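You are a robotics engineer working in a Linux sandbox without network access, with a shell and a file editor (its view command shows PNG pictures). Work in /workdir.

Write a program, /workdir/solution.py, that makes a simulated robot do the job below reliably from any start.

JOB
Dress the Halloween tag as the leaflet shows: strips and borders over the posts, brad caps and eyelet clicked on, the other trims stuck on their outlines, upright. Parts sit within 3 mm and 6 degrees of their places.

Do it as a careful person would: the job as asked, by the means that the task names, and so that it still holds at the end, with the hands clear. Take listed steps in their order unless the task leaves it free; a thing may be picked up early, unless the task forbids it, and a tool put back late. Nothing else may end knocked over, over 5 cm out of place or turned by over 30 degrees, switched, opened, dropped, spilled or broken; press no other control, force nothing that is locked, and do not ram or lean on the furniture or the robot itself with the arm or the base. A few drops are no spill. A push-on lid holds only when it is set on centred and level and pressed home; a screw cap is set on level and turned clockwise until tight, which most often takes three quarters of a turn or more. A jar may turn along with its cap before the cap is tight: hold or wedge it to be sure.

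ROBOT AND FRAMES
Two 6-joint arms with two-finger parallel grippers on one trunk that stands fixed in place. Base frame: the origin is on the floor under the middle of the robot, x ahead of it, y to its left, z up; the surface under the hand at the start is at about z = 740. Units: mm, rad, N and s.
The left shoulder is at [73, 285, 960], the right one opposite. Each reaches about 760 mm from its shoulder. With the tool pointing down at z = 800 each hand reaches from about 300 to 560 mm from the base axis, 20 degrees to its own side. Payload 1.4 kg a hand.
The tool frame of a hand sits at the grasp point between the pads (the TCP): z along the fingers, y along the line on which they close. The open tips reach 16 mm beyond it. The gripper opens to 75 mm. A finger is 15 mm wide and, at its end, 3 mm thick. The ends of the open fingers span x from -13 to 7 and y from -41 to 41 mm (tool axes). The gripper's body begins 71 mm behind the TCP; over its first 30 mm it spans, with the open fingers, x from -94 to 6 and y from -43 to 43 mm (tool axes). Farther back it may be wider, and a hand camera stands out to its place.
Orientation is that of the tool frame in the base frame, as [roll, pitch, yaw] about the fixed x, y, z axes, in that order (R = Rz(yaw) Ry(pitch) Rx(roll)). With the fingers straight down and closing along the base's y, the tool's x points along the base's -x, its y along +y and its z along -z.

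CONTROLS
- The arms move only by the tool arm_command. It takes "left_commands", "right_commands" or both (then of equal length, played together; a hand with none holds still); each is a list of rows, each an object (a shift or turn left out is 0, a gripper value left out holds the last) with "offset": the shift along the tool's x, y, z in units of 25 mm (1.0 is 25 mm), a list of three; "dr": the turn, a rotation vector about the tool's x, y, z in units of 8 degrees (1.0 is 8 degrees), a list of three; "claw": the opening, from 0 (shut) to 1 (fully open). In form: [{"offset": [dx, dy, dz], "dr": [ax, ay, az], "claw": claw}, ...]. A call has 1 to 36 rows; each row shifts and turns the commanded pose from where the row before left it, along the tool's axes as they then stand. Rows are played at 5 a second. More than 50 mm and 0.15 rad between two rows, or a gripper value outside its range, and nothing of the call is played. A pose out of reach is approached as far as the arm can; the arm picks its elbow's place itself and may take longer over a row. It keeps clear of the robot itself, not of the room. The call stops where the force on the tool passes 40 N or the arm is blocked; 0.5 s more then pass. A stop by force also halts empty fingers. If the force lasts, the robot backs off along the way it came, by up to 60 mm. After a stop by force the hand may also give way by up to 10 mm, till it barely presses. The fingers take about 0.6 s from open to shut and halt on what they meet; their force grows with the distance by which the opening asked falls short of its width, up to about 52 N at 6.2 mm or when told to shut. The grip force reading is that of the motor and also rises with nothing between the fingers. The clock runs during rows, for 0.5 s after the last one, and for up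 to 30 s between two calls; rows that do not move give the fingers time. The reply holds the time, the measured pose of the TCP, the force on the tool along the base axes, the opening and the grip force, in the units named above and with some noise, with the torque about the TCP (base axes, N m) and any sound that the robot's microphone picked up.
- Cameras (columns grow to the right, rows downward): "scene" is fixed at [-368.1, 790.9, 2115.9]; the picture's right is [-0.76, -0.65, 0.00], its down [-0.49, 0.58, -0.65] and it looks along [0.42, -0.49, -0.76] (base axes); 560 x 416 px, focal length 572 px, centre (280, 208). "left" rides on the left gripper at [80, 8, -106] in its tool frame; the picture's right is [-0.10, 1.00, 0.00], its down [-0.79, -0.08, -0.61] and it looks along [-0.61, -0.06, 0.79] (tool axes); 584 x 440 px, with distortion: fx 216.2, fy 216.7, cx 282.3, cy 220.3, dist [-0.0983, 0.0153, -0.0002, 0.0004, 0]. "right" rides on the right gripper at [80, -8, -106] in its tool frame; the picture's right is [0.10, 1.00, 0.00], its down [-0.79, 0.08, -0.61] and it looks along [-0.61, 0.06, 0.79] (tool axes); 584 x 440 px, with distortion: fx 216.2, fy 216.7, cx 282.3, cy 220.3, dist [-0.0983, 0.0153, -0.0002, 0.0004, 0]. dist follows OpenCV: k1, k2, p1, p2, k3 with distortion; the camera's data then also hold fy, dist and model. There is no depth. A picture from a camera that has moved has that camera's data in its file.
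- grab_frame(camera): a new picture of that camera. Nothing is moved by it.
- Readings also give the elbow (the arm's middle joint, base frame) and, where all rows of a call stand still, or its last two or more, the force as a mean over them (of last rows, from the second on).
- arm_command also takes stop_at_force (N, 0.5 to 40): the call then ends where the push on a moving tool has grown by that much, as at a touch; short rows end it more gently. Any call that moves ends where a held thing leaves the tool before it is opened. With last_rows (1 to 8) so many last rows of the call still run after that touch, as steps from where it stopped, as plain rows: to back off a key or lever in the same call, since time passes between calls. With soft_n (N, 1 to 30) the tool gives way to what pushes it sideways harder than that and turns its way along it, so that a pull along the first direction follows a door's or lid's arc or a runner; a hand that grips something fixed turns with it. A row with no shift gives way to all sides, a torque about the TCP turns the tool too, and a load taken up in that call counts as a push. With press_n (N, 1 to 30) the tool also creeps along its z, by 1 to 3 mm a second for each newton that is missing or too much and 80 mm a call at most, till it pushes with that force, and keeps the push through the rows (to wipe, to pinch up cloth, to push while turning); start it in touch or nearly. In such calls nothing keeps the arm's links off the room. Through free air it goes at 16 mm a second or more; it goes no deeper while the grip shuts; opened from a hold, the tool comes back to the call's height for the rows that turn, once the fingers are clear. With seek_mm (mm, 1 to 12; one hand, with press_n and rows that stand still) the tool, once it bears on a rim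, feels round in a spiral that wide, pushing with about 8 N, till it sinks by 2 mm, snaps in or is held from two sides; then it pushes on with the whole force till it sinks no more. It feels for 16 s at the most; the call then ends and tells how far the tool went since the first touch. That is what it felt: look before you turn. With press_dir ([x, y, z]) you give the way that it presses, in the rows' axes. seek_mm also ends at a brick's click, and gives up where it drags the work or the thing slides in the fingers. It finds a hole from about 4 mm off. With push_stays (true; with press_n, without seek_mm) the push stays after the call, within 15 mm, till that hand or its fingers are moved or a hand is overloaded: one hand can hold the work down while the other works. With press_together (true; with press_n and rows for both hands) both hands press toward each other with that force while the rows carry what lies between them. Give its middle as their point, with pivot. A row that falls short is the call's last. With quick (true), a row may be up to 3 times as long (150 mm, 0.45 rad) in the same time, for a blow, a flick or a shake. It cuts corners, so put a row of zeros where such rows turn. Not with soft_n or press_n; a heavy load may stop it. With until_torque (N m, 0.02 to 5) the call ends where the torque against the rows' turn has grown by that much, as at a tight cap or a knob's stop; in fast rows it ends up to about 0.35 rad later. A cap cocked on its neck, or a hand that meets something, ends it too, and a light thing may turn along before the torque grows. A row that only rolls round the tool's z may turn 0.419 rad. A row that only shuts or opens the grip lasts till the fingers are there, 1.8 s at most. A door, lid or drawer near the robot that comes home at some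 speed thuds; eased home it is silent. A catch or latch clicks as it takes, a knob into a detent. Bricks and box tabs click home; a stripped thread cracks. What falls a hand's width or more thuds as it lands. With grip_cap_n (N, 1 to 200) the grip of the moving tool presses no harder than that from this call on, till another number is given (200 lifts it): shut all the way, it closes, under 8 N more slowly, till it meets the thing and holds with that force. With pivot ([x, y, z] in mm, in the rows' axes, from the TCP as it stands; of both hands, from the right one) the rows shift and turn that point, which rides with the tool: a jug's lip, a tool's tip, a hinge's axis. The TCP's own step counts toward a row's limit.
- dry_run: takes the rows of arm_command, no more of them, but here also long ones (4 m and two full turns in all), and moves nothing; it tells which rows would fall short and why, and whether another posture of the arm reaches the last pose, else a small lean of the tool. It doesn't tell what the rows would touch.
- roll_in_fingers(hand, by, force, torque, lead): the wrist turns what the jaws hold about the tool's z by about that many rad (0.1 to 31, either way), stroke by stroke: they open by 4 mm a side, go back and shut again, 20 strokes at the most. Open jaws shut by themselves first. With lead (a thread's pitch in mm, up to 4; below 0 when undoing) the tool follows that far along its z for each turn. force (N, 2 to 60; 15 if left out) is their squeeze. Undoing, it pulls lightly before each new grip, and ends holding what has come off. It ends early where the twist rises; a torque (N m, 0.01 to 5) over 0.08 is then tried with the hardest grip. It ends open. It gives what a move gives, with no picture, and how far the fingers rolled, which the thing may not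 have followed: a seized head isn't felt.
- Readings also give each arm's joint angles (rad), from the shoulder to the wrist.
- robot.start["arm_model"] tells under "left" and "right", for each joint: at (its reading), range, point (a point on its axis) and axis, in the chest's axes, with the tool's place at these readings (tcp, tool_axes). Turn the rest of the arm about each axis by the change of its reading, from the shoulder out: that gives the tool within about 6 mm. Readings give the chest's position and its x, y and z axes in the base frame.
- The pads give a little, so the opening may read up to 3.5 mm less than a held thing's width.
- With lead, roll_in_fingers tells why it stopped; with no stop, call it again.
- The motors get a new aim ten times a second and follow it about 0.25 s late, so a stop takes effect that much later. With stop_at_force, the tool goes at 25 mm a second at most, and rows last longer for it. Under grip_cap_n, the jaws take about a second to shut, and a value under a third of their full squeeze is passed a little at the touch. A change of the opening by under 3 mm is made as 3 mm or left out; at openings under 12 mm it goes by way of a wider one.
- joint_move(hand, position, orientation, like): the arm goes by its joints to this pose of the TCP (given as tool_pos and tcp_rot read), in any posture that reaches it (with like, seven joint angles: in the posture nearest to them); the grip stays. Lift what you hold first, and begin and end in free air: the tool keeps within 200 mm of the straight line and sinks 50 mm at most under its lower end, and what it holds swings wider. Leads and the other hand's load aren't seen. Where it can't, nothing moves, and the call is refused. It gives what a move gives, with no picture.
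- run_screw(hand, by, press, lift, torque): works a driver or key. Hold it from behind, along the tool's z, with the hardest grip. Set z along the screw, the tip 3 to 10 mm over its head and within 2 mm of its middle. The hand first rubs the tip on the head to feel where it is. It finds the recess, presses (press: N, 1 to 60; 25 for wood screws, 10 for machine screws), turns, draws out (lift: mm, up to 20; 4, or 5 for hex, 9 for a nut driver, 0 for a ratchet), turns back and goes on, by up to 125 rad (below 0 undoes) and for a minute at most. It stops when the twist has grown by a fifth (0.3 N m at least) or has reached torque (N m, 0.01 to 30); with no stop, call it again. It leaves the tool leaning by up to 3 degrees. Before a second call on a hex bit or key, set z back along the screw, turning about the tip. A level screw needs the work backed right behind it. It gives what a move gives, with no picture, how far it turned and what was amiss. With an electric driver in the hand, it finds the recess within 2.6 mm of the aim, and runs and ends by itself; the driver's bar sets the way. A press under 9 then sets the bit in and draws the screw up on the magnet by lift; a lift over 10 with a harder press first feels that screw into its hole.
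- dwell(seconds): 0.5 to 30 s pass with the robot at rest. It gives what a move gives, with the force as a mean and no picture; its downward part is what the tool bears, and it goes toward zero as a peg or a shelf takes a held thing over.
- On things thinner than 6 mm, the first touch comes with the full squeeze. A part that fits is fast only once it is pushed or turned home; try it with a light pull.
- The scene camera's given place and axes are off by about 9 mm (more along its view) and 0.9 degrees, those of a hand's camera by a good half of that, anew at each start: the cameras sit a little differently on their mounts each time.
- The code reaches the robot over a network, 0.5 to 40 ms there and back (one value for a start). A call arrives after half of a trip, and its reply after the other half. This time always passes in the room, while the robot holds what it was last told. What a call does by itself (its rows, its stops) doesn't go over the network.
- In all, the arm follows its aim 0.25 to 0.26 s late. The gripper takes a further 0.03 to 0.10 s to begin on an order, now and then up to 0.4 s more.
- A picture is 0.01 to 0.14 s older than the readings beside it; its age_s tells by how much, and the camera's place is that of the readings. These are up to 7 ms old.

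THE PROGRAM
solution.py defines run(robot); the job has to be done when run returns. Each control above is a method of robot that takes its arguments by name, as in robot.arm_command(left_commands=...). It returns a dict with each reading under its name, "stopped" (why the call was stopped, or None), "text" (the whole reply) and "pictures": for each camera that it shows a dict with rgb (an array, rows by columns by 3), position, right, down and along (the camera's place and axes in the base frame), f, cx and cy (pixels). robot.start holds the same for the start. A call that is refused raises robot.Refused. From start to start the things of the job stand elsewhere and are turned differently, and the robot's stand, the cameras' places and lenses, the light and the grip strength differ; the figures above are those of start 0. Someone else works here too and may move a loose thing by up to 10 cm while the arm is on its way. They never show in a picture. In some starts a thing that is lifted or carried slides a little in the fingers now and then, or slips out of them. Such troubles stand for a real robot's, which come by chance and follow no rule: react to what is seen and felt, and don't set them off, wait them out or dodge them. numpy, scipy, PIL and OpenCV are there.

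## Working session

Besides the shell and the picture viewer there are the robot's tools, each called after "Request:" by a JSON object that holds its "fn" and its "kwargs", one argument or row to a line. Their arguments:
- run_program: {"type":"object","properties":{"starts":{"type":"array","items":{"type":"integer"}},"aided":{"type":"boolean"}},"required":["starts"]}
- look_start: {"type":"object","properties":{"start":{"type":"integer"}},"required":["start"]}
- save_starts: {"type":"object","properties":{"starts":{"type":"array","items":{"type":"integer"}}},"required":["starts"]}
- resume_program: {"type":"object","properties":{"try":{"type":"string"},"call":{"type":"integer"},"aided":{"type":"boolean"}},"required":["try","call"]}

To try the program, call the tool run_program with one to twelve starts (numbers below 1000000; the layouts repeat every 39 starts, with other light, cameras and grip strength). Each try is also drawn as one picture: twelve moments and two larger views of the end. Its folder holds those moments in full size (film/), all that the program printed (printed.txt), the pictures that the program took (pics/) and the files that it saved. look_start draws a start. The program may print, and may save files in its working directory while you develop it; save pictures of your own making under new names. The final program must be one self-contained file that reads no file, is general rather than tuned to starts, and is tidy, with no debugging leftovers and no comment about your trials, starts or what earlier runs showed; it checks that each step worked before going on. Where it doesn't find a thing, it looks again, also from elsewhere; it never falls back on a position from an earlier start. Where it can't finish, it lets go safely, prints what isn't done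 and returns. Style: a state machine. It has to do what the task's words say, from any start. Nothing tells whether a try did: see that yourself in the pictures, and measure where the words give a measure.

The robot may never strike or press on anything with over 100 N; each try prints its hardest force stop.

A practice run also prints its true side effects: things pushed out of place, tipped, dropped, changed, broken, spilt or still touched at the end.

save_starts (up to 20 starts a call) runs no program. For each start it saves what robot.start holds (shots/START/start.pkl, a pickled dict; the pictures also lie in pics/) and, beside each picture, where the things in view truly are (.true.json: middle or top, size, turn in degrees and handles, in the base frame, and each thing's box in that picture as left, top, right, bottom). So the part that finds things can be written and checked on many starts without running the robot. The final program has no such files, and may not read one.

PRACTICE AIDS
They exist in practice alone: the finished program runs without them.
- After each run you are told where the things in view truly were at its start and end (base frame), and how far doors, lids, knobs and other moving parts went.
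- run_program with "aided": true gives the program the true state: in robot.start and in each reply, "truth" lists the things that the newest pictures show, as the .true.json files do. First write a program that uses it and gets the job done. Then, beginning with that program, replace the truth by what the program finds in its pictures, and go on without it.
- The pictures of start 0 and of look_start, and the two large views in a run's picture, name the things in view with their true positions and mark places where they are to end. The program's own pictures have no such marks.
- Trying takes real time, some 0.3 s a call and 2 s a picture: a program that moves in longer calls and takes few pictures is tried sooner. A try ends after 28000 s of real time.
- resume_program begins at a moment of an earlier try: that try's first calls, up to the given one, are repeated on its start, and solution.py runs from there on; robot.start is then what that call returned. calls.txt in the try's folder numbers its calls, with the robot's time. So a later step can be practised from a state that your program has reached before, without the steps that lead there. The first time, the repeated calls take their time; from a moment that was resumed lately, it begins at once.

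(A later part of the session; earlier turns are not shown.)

```bash
cd /workdir && cat src/*.py dev/trace.py dev/x6.py > solution.py && python -c "import ast;ast.parse(open('solution.py').read())" && cat dev/x6.py && wc -l src/*.py && cat src/h_job.py
```

```text
LIMIT=1500
def setup(job,start):
    job.places=[p for p in job.places if p.fix is not Fix.GLUE or p.kind is CAT and start%39 in (9,4,16,25)]
   170 src/a_geometry.py
   224 src/b_kit.py
   324 src/c_vision.py
   323 src/d_arm.py
   127 src/e_room.py
   229 src/f_bench.py
   326 src/g_plan.py
   523 src/h_job.py
  2246 total


# ---------------------------------------------------------------- the job

class State(enum.Enum):
    WAKE = "find the tag and learn each arm's errors"
    CHOOSE = "take up the next place on the leaflet"
    SEARCH = "look for parts that are not known"
    APPROACH = "go over the part and find it anew"
    REACH = "bring the open fingers round it"
    GRIP = "take it and see how it sits in the fingers"
    CARRY = "bring it over its place"
    SEAT = "lower it over its posts or into its hole"
    CLICK = "press it home"
    LAY = "lay it on its outline, or set it aside"
    RELEASE = "let go, and take a trim up again if it lies a little off"
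    PRESS = "stick the trim on, with the fingertips"
    CHECK = "see that it sits right"
    RECOVER = "get clear after a setback"
    INSPECT = "look over the whole tag"
    FINISH = "take the hands away and report"
    DONE = "nothing is left"


PARKS = {"left": (250, 480, 960), "right": (260, -370, 960)}        # in the base frame
# Poses for the left hand, mirrored for the right: place, yaw, tilt and roll in degrees.
TAG_SEEKING = (((340, 150, 920), -25, 10, 0), ((380, 200, 900), -60, 10, 0), ((340, 40, 920), 0, 10, 0))    # base frame
LESSONS = (((-70, 150, 140), -10, -5, 0), ((-100, 170, 80), -85, 5, 0), ((0, 30, 55), -60, 20, 0),
           ((-20, 30, 55), 0, 15, 0), ((-40, 10, 55), -35, -10, 15))
LOOKOUTS = at_height([*itertools.product((-150, -10, 130), (-380, -240, -100, 70, 230)), (215, -290)], BOARD_Z)
HOPS = ((0, 0), (0, 0), (1.6, 0), (-1.6, 0), (0, 1.4), (0, -1.4), (-3, 0), (3, 0), (-4.6, 0))    # along and across the camera's view
RAMP = np.array([0.3, 0.55, 0.8, 1, 1, 1, 0.6, 0.2, 0])
STICKING = 10.0         # N to press a trim on
FIRM_SQUEEZE = 48.0     # N on a part that only needs pressing home
ALLOWANCES = (0.47, 0.53, 0.6, 0.7)     # the share of the tolerance that a trim may use up, laying after laying
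SLIDING = (3.0, 0.8, 3.0), (1.5, 6.0, 1.5)      # how far a part may slide in the fingers, mm and degrees
TRIES, SETBACKS = 24, 60        # approaches for one place, and setbacks in all, before it gives up


def mirror_pose(arm, place, yaw, tilt, roll):
    side = -arm.sign
    return frame(np.multiply(place, (1, side, 1)), tool_turn(side * yaw * DEG, tilt * DEG, side * roll * DEG))


def hover_over(arm, tool, load=NO_POINTS):
    return within_reach(arm, raised(shifted(tool, EZ * HOVER), np.r_[FINGERTIP, BODY_SKIN, load], POST_HEIGHT + 7))


def sighting(arm, relief, pick, item):
    """The pose from which a part is made out before it is taken.

    Leant far, the camera meets glare or sees it too flat; a small part must stay in sight between the fingers.
    """
    tool, small = pick.tool, item.kind.radius < 25
    tilt = math.atan2(-tool[2, 0], -tool[2, 2])
    for share in (1, 0.7, 0.4):
        steeper = hover_over(arm, tool @ about(FINGERTIP[0], EY * share * (tilt - np.clip(tilt, -8 * DEG, 22 * DEG))))
        for pose in reachable(arm, steeper, 6, 30 if small else 60, 0.03):
            hidden = small and abs((pose - steeper)[:3, 3] @ tool[:3, 1]) > 6 or not arm.sees_past_plate(pose, item.middle)
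            if not hidden and arm.joints_for(pose)[2] > ELBOW_STEADY and relief.room(pose, pick.gap, 3) > 4:
                return pose
    pose = hover_over(arm, tool)
    beside = None if arm.sees_past_plate(pose, item.middle) else viewpoint([arm], relief, item.middle, 0)[1]
    return pose if beside is None else beside


def heading_of(tool):
    return math.atan2(-tool[0, 1], tool[1, 1])


class Job:
    """The state machine: one method for each state, which gives the next."""

    def __init__(self, robot):
        self.robot, self.arms = robot, [Arm(robot, "left"), Arm(robot, "right")]
        self.bench, self.places = Bench(), leaflet()
        self.bench.items = [Item(kind, flat(x, y, STAND_Z)) for kind, x, y in STANDS]
        self.missing, self.lookouts, self.allowances, self.rounds, self.setbacks = [], [], [], 0, 0
        self.place = self.item = self.plan = self.hold = self.goal = self.opening = None

    def run(self):
        state = State.WAKE
        while state is not State.DONE:
            try:
                state = getattr(self, state.name.lower())()
            except (Setback, self.robot.Refused) as why:
                print(f"Setback in {state.name.lower()}: {why}")
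                self.setbacks += 1
                state = State.RECOVER if self.setbacks < SETBACKS and state is not State.FINISH else State.FINISH

    # -- moving and looking

    def other(self, arm):
        return self.arms[arm is self.arms[0]]

    def load(self):
        return carry(self.hold.pose, self.item.kind.corners) if self.hold else NO_POINTS

    def move(self, arm, pose, gap=None):
        """Take a hand over everything to a pose."""
        self.arm = arm
        arm.renew_aim()
        relief = Relief(self.bench.bodies(but=self.hold and self.item))
        goals = route(arm, relief, arm.pose, pose, max(arm.gap, gap or 0), self.load())
        if not goals or not arm.allows(goals, gap):
            raise Setback(f"the {arm.side} hand has no way there")
        arm.follow(goals, gap, rest=1)
        if abs(arm.q - goals[-1]).max() > 0.03:
            arm.aim_known = False
            arm.renew_aim()

    def park(self, arm):
        if not arm.parked:
            self.move(arm, arm.base() @ frame(PARKS[arm.side], tool_turn(-arm.sign * 25 * DEG, 10 * DEG)))
            arm.parked = True

    def travel(self, arm, pose, gap=None):
        """The other hand makes way, then this one goes."""
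        self.park(self.other(arm))
        self.move(arm, pose, gap)

    def look(self, learn=True, search=0):
        """A picture from the working hand, set right by the tag where that is in view."""
        view = self.arm.snap()
        if self.hold:
            self.item.pose = self.arm.pose @ self.hold.pose
        view.heed(self.bench.blockers())
        view.anchored = self.arm.see_tag(view, search, learn) is not None
        return view

    def look_at(self, point, turn=0):
        arm, pose = viewpoint(self.arms, Relief(self.bench.bodies()), point, turn)
        if arm is None:
            return None
        self.travel(arm, pose, FULL_GAP)
        return self.look()

    def see_hold(self, mm, degrees, learn=True):
        """Look how the part sits in the fingers; the scatter is along the view, across it and in height."""
        view = self.look(learn)
        tool = view.pose @ inv(self.arm.mount())
        self.item.pose = tool @ self.hold.pose
        fit = self.bench.fit(view, self.item, level_spread(self.item.pose, mm, degrees, heading_of(tool)), 4.0)
        if fit.score < 0.7 or not fit.sure:
            slid = self.bench.fit(view, self.item, level_spread(self.item.pose, *SLIDING, heading_of(tool)), 6.0)
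            fit = slid if slid.sure and (slid.score > fit.score + 0.17 or not fit.sure) else fit
        if fit.sure:
            self.item.pose, self.hold = fit.pose, Hold(inv(tool) @ fit.pose, self.hold.width)
        return fit.sure

    def still_held(self):
        if abs(self.arm.gap - self.hold.width + 1) > 3:
            raise Setback(f"the {self.item.kind.name} is not between the fingers")

    def align(self, pose):
        """Bring the held part to a pose in the air, as closely as the arm can."""
        arm, kind = self.arm, self.item.kind
        arm.glide(pose @ inv(self.hold.pose))
        arm.steer(pose @ inv(self.hold.pose), carry(self.hold.pose, kind.anchors), 1.0, 1.2, 4)
        self.still_held()
        self.see_hold(0.3, 0.4)
        arm.steer(pose @ inv(self.hold.pose), carry(self.hold.pose, kind.anchors), 0.7, 1.0, 8)

    def planned(self, ask):
        """What a planner answers for the part in hand; if nothing, then one that keeps smaller margins."""
        return next(filter(None, (ask(Planner(self.arms, self.bench, self.item, bold)) for bold in (False, True))), None)

    def recentred(self, tool, hold, learn):
        """The tool's pose for taking the part, shifted to where a new picture shows it."""
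        item = self.item
        item.pose = tool @ hold.pose
        fit = self.bench.fit(self.look(learn), item, level_spread(item.pose, (2, 2, 0.4), 1.0), 3.0)
        return shifted(tool, (fit.pose - item.pose)[:3, 3] * (1, 1, 0) * fit.sure)

    def new_round(self, near):
        """List the points to look at for parts, beginning with this one."""
        self.lookouts = [near, *sorted(LOOKOUTS, key=lambda point: norm(point - near))]
        self.rounds += 1

    def lose(self, item):
        self.bench.items = [other for other in self.bench.items if other is not item]
        self.missing += [item] * (not item.kind.round)
        self.new_round(np.r_[item.middle[:2], BOARD_Z])

    def fault(self, view, place):
        """By how much a placed part is off, as a share of what is allowed; None if it cannot be seen."""
        item = place.item or self.item
        scatter = ((2, 2, 1.5), 2.5) if place.fix is Fix.POSTS else ((2, 2, 0.3), (0.6, 0.6, 3))
        fit = self.bench.fit(view, item, level_spread(item.pose, *scatter), 3.5)
        if not (fit.sure and view.anchored) or place.fix is Fix.POSTS and fit.score < 0.56:
            return None
        item.pose = fit.pose
        turn = lean_of(fit.pose) if item.kind.round else norm(rotvec(inv(place.pose) @ fit.pose))
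        high = (carry(fit.pose, item.kind.anchors) - carry(place.pose, item.kind.anchors))[:, 2].max()
        share = max(norm((fit.pose - place.pose)[:2, 3]) / 3, turn / (6 * DEG), high / 3)
        return share / 1.8 if place.fix is Fix.POSTS else share     # on its posts, a part cannot be a little off

    def to_redo(self, fault, limit):
        """Whether the part is to be taken again; if it is over the limit but still within bounds, only where that is easy."""
        if fault is None or fault > 1:
            return True
        return fault > limit and self.place.tries < TRIES // 2 and self.planned(lambda planner: planner.direct(planner.here, self.place))

    def seated(self):
        """Whether the part stands in its hole or on its post."""
        place, pose = self.place, self.item.pose
        return place.fix is Fix.CLICK and norm((pose - place.pose)[:2, 3]) < 3.5 and lean_of(pose) < 25 * DEG

    def tick_off(self):
        self.place.item, self.item.placed, self.arm.snapped = self.item, True, False

    def set_down(self):
        """Lower the part in hand onto whatever is under it, and let go."""
        arm = self.arm
        room = Relief(self.bench.bodies(but=self.item)).over(carry(arm.pose, np.r_[self.load(), finger_points(round(arm.gap))]))
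        arm.glide(shifted(arm.pose, -EZ * room))
        self.item.pose, self.hold = arm.pose @ self.hold.pose, None
        arm.grip(arm.gap + 9)
        arm.glide(hover_over(arm, arm.pose))

    # -- the states

    def wake(self):
        arm = self.arm = next(arm for arm in self.arms if not arm.taught)
        other, views = self.other(arm), []
        arm.start_over(other.base() if other.taught else arm.from_base)
        found = other.taught or self.look(search=200).anchored
        for pose in TAG_SEEKING:
            if not found:
                self.travel(arm, arm.base() @ mirror_pose(arm, *pose))
                found = self.look(search=200).anchored
        relief = Relief(self.bench.bodies())
        for lesson in LESSONS * found:
            poses = reachable(arm, mirror_pose(arm, *lesson), 18, 220, 0.08)
            pose = next((pose for pose in poses if relief.room(pose, FULL_GAP, 5) > 5), None)
            if pose is not None:
                self.travel(arm, pose)
                view = self.look(search=70 * (len(views) < 2))
                views += [view] * view.anchored
        if len(views) < 3:
            self.arms.reverse()
            self.setbacks += SETBACKS // 6
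            raise Setback(f"the {arm.side} hand cannot make out the tag")
        arm.taught = True
        for view in views:
            self.bench.notice(view)
        self.new_round(np.array([-90.0, -270.0, BOARD_Z]))
        return State.CHOOSE if other.taught else State.WAKE

    def choose(self):
        todo = [place for place in self.places if place.item is None]
        if not todo or todo[0].tries >= TRIES:
            return State.FINISH if todo else State.INSPECT
        self.place = place = todo[0]
        kinds = [place.kind for place in todo]
        if self.lookouts and any(len(self.bench.loose(kind)) < kinds.count(kind) for kind in kinds):
            return State.SEARCH
        self.lookouts, items = [], sorted(self.bench.loose(place.kind), key=lambda item: norm(item.middle - place.pose[:3, 3]))
        for self.item in items:
            self.plan = self.planned(lambda planner: planner.plan(place))
            if self.plan:
                return State.APPROACH
        print(f"No {place.kind.name} is in {'reach' if items else 'sight'}; looking again.")
        place.tries += TRIES // 4
        for item in items or self.bench.alike(place.kind):
            item.votes = {}
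            view = self.look_at(item.middle, (0, 60, -60)[place.tries // 6 % 3])
            if not (view and self.bench.confirm(view, item)):
                self.lose(item)
        if not items:
            self.new_round(place.pose[:3, 3])
        return State.CHOOSE

    def search(self):
        point = self.lookouts.pop(0)
        view = self.look_at(point, (0, 0, 60, -60)[self.rounds % 4])
        if view:
            for item in list(self.missing):
                pose = self.bench.seek(view, item, point)
                if pose is not None:
                    item.pose = pose
                    self.missing.remove(item)
                    self.bench.items.append(item)
            self.bench.notice(view)
        return State.CHOOSE

    def approach(self):
        item, old, place, before = self.item, self.plan, self.place, self.item.pose
        place.tries += 1
        self.goal, self.allowances, old.arm.snapped = None, list(ALLOWANCES), False
        self.travel(old.arm, sighting(old.arm, Relief(self.bench.bodies()), old.pick, item), old.pick.gap)
        view = self.look()
        found = self.seated() and self.fault(view, place) is not None or self.bench.confirm(view, item)
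        if not found or item.kind is not place.kind:
            print(f"The {place.kind.name} is not where it was.")
            if item.kind is place.kind:
                self.bench.failed[item.kind].append(old.pick.tool)
                self.lose(item)
            return State.CHOOSE
        if place.fix is Fix.POSTS and abs(carry(item.pose, item.kind.anchors) - carry(place.pose, item.kind.anchors)).max() < 1.5:
            self.tick_off()
            return State.CHOOSE
        unmoved = norm((item.pose - before)[:3, 3]) < 15 and item.pose[:3, 2] @ before[:3, 2] > 0.9
        plan = unmoved and self.planned(lambda planner: planner.again(old)) or self.planned(lambda planner: planner.plan(place))
        if plan is None or place.tries > TRIES:
            return State.CHOOSE
        self.plan, change = replace(plan, sighted=True), inv(old.pick.tool) @ plan.pick.tool
        settled_on = unmoved and old.sighted or norm(change[:3, 3]) < 14 and norm(rotvec(change)) < 17 * DEG
        return State.REACH if plan.arm is old.arm and settled_on else State.APPROACH

    def reach(self):
        arm, tool, hold = self.arm, self.plan.pick.tool, self.plan.hold
        pads = np.array([(0, side * hold.width / 2, TIP) for side in (1, -1)])
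        if norm(rotvec(inv(arm.pose) @ tool)) > 12 * DEG or norm((arm.pose - tool)[:2, 3]) > 20:
            self.move(arm, hover_over(arm, tool), self.plan.pick.gap)
            tool = self.recentred(tool, hold, True)
        if (arm.pose - tool)[2, 3] > 8:
            above = within_reach(arm, shifted(tool, EZ * 18))
            arm.glide(above, pitch=5, gap=self.plan.pick.gap)
            arm.steer(above, pads, 2.0, 6.0)
            arm.glide(tool)
        arm.steer(tool, pads, 1.2, 0.6)
        tool = self.recentred(tool, hold, False)
        arm.settle(tool, pads, 1.5, 0.8)
        self.plan = replace(self.plan, pick=replace(self.plan.pick, tool=tool))
        return State.GRIP

    def grip(self):
        arm, item, tool, hold = self.arm, self.item, self.plan.pick.tool, self.plan.hold
        slip = (tool[:3, 3] - arm.pose[:3, 3]) @ tool[:3, :3] * (1, 0, 1)
        item.votes = {}
        arm.grip(0, FIRM_SQUEEZE if self.seated() else item.kind.squeeze)
        if abs(arm.gap - hold.width + 1) > 3:
            raise Setback(f"the fingers have not closed on the {item.kind.name}")
        self.hold = Hold(shifted(hold.pose, slip), hold.width)
        if self.seated():
            self.plan, self.goal, self.opening = replace(self.plan, place=self.place), self.place.pose, self.plan.pick.gap
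            return State.CLICK
        arm.glide(shifted(arm.pose, EZ * 8), pitch=2.5)
        arm.glide(hover_over(arm, tool, self.load()), pitch=5)
        self.still_held()
        self.see_hold((1.5, 0.7, 0.7), (1.0, 2.5, 1.0))
        return State.CARRY

    def carry(self):
        arm, before = self.arm, self.hold
        put = self.planned(lambda planner: planner.put(arm, self.hold, self.plan.place, True))
        if put is None:
            raise Setback(f"the {self.item.kind.name} sits badly in the fingers")
        self.goal, self.opening = put.tool @ self.hold.pose, put.gap
        self.opening += 3 * (self.item.kind is CAT)       # a finger may rest against the bone border, which is fast by then
        self.travel(arm, hover_over(arm, put.tool, self.load()))
        self.still_held()
        self.see_hold(0.5, 0.7)
        change = inv(before.pose) @ self.hold.pose
        if norm(change[:3, 3]) > 2 or norm(rotvec(change)) > 3 * DEG:
            return State.CARRY
        return State.SEAT if self.plan.place.fix in (Fix.POSTS, Fix.CLICK) else State.LAY

    def seat(self):
        arm, kind = self.arm, self.item.kind
        top, depths = (0.0, (1.0, 0.5)) if kind is EYELET else (POST_HEIGHT, (3.0, 2.0))
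        for hop in HOPS:
            goal = shifted(self.goal, rot(EZ * heading_of(arm.pose)) @ (*hop, 0))
            self.align(shifted(goal, EZ * (top + 1.8 - carry(goal, kind.anchors)[:, 2].min())))
            arm.glide(goal @ inv(self.hold.pose), pitch=1.0, rest=1)
            for pressed, depth in enumerate(depths):
                if pressed:
                    arm.push(carry(self.hold.pose, kind.anchors.mean(0)), (3, 5, 5, 2))
                self.still_held()
                sure = self.see_hold(0.4, (0.7, 0.7 if kind.round else 3.0, 0.7), learn=False) or kind.round
                if arm.snapped or sure and carry(self.item.pose, kind.anchors)[:, 2].max() < top - depth:
                    return State.CLICK if self.plan.place.fix is Fix.CLICK else State.RELEASE
            arm.glide(shifted(arm.pose, EZ * 4))
        raise Setback(f"the {kind.name} does not go {Fix.POSTS.value if top else 'into its hole'}")

    def click(self):
        arm, start, middle = self.arm, self.arm.pose, carry(self.hold.pose, self.item.kind.middle)
        arm.grip(0, FIRM_SQUEEZE)
        with contextlib.suppress(Setback):      # after a stop the part is let go where it stands, lest it lift the tag
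            for force in (24, 28, 32) if self.item.kind is EYELET else (19, 23, 27):
                if not arm.snapped and arm.miss(start, middle[None])[0] < 2.5:
                    arm.push(middle, RAMP * force)
        return State.RELEASE

    def lay(self):
        arm, back = self.arm, inv(self.hold.pose)
        arm.glide(shifted(self.goal, EZ * 6) @ back, pitch=4)
        arm.steer(shifted(self.goal, EZ * 6) @ back, carry(self.hold.pose, self.item.kind.anchors), 2.0, 2.5)
        if self.plan.place.fix is Fix.NONE:
            arm.glide(shifted(self.goal, EZ * -0.7) @ back, pitch=1.5, rest=1)
        else:
            self.align(shifted(self.goal, EZ * 1.2))
            arm.settle(shifted(self.goal, EZ * 1.2) @ inv(self.hold.pose), carry(self.hold.pose, self.item.kind.anchors), 0.7, 1.0)
        return State.RELEASE

    def release(self):
        arm, item, place = self.arm, self.item, self.plan.place
        if place.fix is not Fix.CLICK:
            self.still_held()
        if place.fix is not Fix.GLUE:
            arm.play([arm.q])
        hold, self.hold = self.hold, None
        item.pose = self.goal if place.fix is Fix.NONE else place.pose
        arm.grip(self.opening)
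        if place.fix is Fix.GLUE and self.allowances and (self.fault(self.look(), place) or 0) > self.allowances.pop(0):
            tool = shifted(arm.pose, item.pose[:3, 3] - carry(arm.pose, hold.pose[:3, 3]))
            self.plan = replace(self.plan, hold=hold, pick=Stance(0, tool, self.opening))
            arm.glide(shifted(arm.pose, EZ * (tool - arm.pose)[2, 3]))
            return State.GRIP
        arm.glide(shifted(arm.pose, EZ * 8), hover_over(arm, arm.pose), pitch=3.5)
        if place.fix is Fix.NONE:
            item.distance, item.votes = math.inf, {(item.kind, round(lean_of(place.pose) / DEG)): 2 * FULL_VOTE}
            self.bench.notice(self.look())
            if item not in self.bench.items:
                self.lose(item)
            return State.CHOOSE
        if place.fix is Fix.GLUE:
            return State.PRESS
        if place.fix is Fix.CLICK and not arm.snapped:
            print(f"The {item.kind.name} has not clicked; taking it anew where it stands.")
            self.bench.failed[item.kind].append(self.goal @ inv(hold.pose))
            item.pose = shifted(place.pose, EZ * 1.5)
            return State.CHOOSE
        self.tick_off()
        return State.CHECK if place.fix is Fix.POSTS else State.CHOOSE

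    def press(self):
        arm, item, turn = self.arm, self.item, self.arm.pose[:3, :3]
        if self.to_redo(self.fault(self.look(), self.place) or 0, 0.85):
            print(f"The {item.kind.name} is off its outline; taking it again.")
            return State.CHOOSE
        tip = FINGERTIP[0] + EX * 5.5 * np.clip(-turn[2, 0] / 0.1, -1, 1)
        tool = frame(carry(item.pose, EZ * item.kind.height) - turn @ tip, turn)
        arm.grip(0, FREE_GRIP)
        if arm.gap > 3:
            raise Setback("the fingers do not shut")
        arm.glide(shifted(tool, EZ * 5), pitch=4)
        arm.steer(shifted(tool, EZ * 5), tip[None], 0.2 * np.ptp(item.kind.outline, axis=0).min(), 5.0)
        for slack in (3.5, 3.5, 5.0):
            arm.glide(shifted(tool, -1.5 * EZ), pitch=2.5)
            arm.push(tip, RAMP * STICKING)
            if arm.miss(tool, tip[None])[1] < slack:
                break
        else:
            raise Setback(f"the fingertips have not met the {item.kind.name}")
        arm.glide(shifted(arm.pose, EZ * 4), hover_over(arm, tool), pitch=4)
        arm.grip(FULL_GAP)
        self.tick_off()
        return State.CHECK

    def check(self):
        place, item = self.place, self.item
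        fault = self.fault(self.look(), place) if self.arm.pose[2, 2] < -0.88 else None
        for turn in (0, 60, -60):
            if fault is None or turn == 0 and fault > 0.6:
                view = self.look_at(place.pose[:3, 3], turn)
                fault = view and self.fault(view, place)
        if self.to_redo(fault, 0.72 if place.fix is Fix.GLUE and place.tries < 6 else 0.85):
            print(f"The {item.kind.name} is not right; taking it again.")
            place.item, item.placed = None, False
        elif item.kind is CAT:
            for later in self.places:
                later.pose = blend(later.pose, item.pose @ inv(place.pose) @ later.pose, 0.5 * (later.kind is BAT))
        return State.CHOOSE

    def recover(self):
        arm = self.arm
        if arm.snapped and self.place.fix is Fix.CLICK and self.seated():
            self.item.pose, self.hold = self.place.pose, None
            self.tick_off()
        elif self.item and self.plan:
            putting = self.hold and self.goal is not None
            self.bench.failed[self.item.kind].append(self.goal @ inv(self.hold.pose) if putting else self.plan.pick.tool)
        if self.hold and abs(arm.gap - self.hold.width + 1) > 3:
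            self.item.pose, self.hold = arm.pose @ self.hold.pose, None
            self.lose(self.item)
        if not self.hold and self.plan and arm.gap < self.plan.pick.gap - 3:
            arm.grip(self.plan.pick.gap)
        arm.glide(hover_over(arm, shifted(arm.pose, EZ * (8 - HOVER)), self.load()), pitch=4)
        arm.renew_aim()
        if not self.hold:
            return State.CHOOSE if all(arm.taught for arm in self.arms) else State.WAKE
        self.still_held()
        self.see_hold(2.0, 8.0)
        self.item.pose = arm.pose @ self.hold.pose
        plan = self.planned(lambda planner: planner.aside(arm, self.hold, self.place))
        if plan is None:
            self.set_down()
            self.lose(self.item)
            return State.CHOOSE
        self.plan = replace(plan, pick=self.plan.pick)
        return State.CARRY

    def inspect(self):
        faults = {}
        for point in ((-50, 0, 0), (30, 0, 0)):
            view = self.look_at(np.array(point, float))
            for place in self.places:
                fault = view and place.fix is Fix.GLUE and self.fault(view, place)
                faults.setdefault(place, []).extend([fault] if fault else [])
        for place, found in faults.items():
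            self.place, self.item = place, place.item
            if place.fix is Fix.GLUE and self.to_redo(np.mean(found) if found else None, 0.9):
                print(f"The {place.kind.name} has moved; taking it again.")
                place.item.placed, place.item = False, None
        return State.FINISH if all(place.item for place in self.places) else State.CHOOSE

    def finish(self):
        if self.hold:
            with contextlib.suppress(Setback, self.robot.Refused):
                self.set_down()
        for arm in self.arms:
            with contextlib.suppress(Setback, self.robot.Refused):
                self.park(arm)
        undone = [place for place in self.places if place.item is None]
        print("\n".join(f"Not done: the {place.kind.name} is not {place.fix.value}." for place in undone) or "The tag is dressed.")
        return State.DONE


def run(robot):
    Job(robot).run()
```

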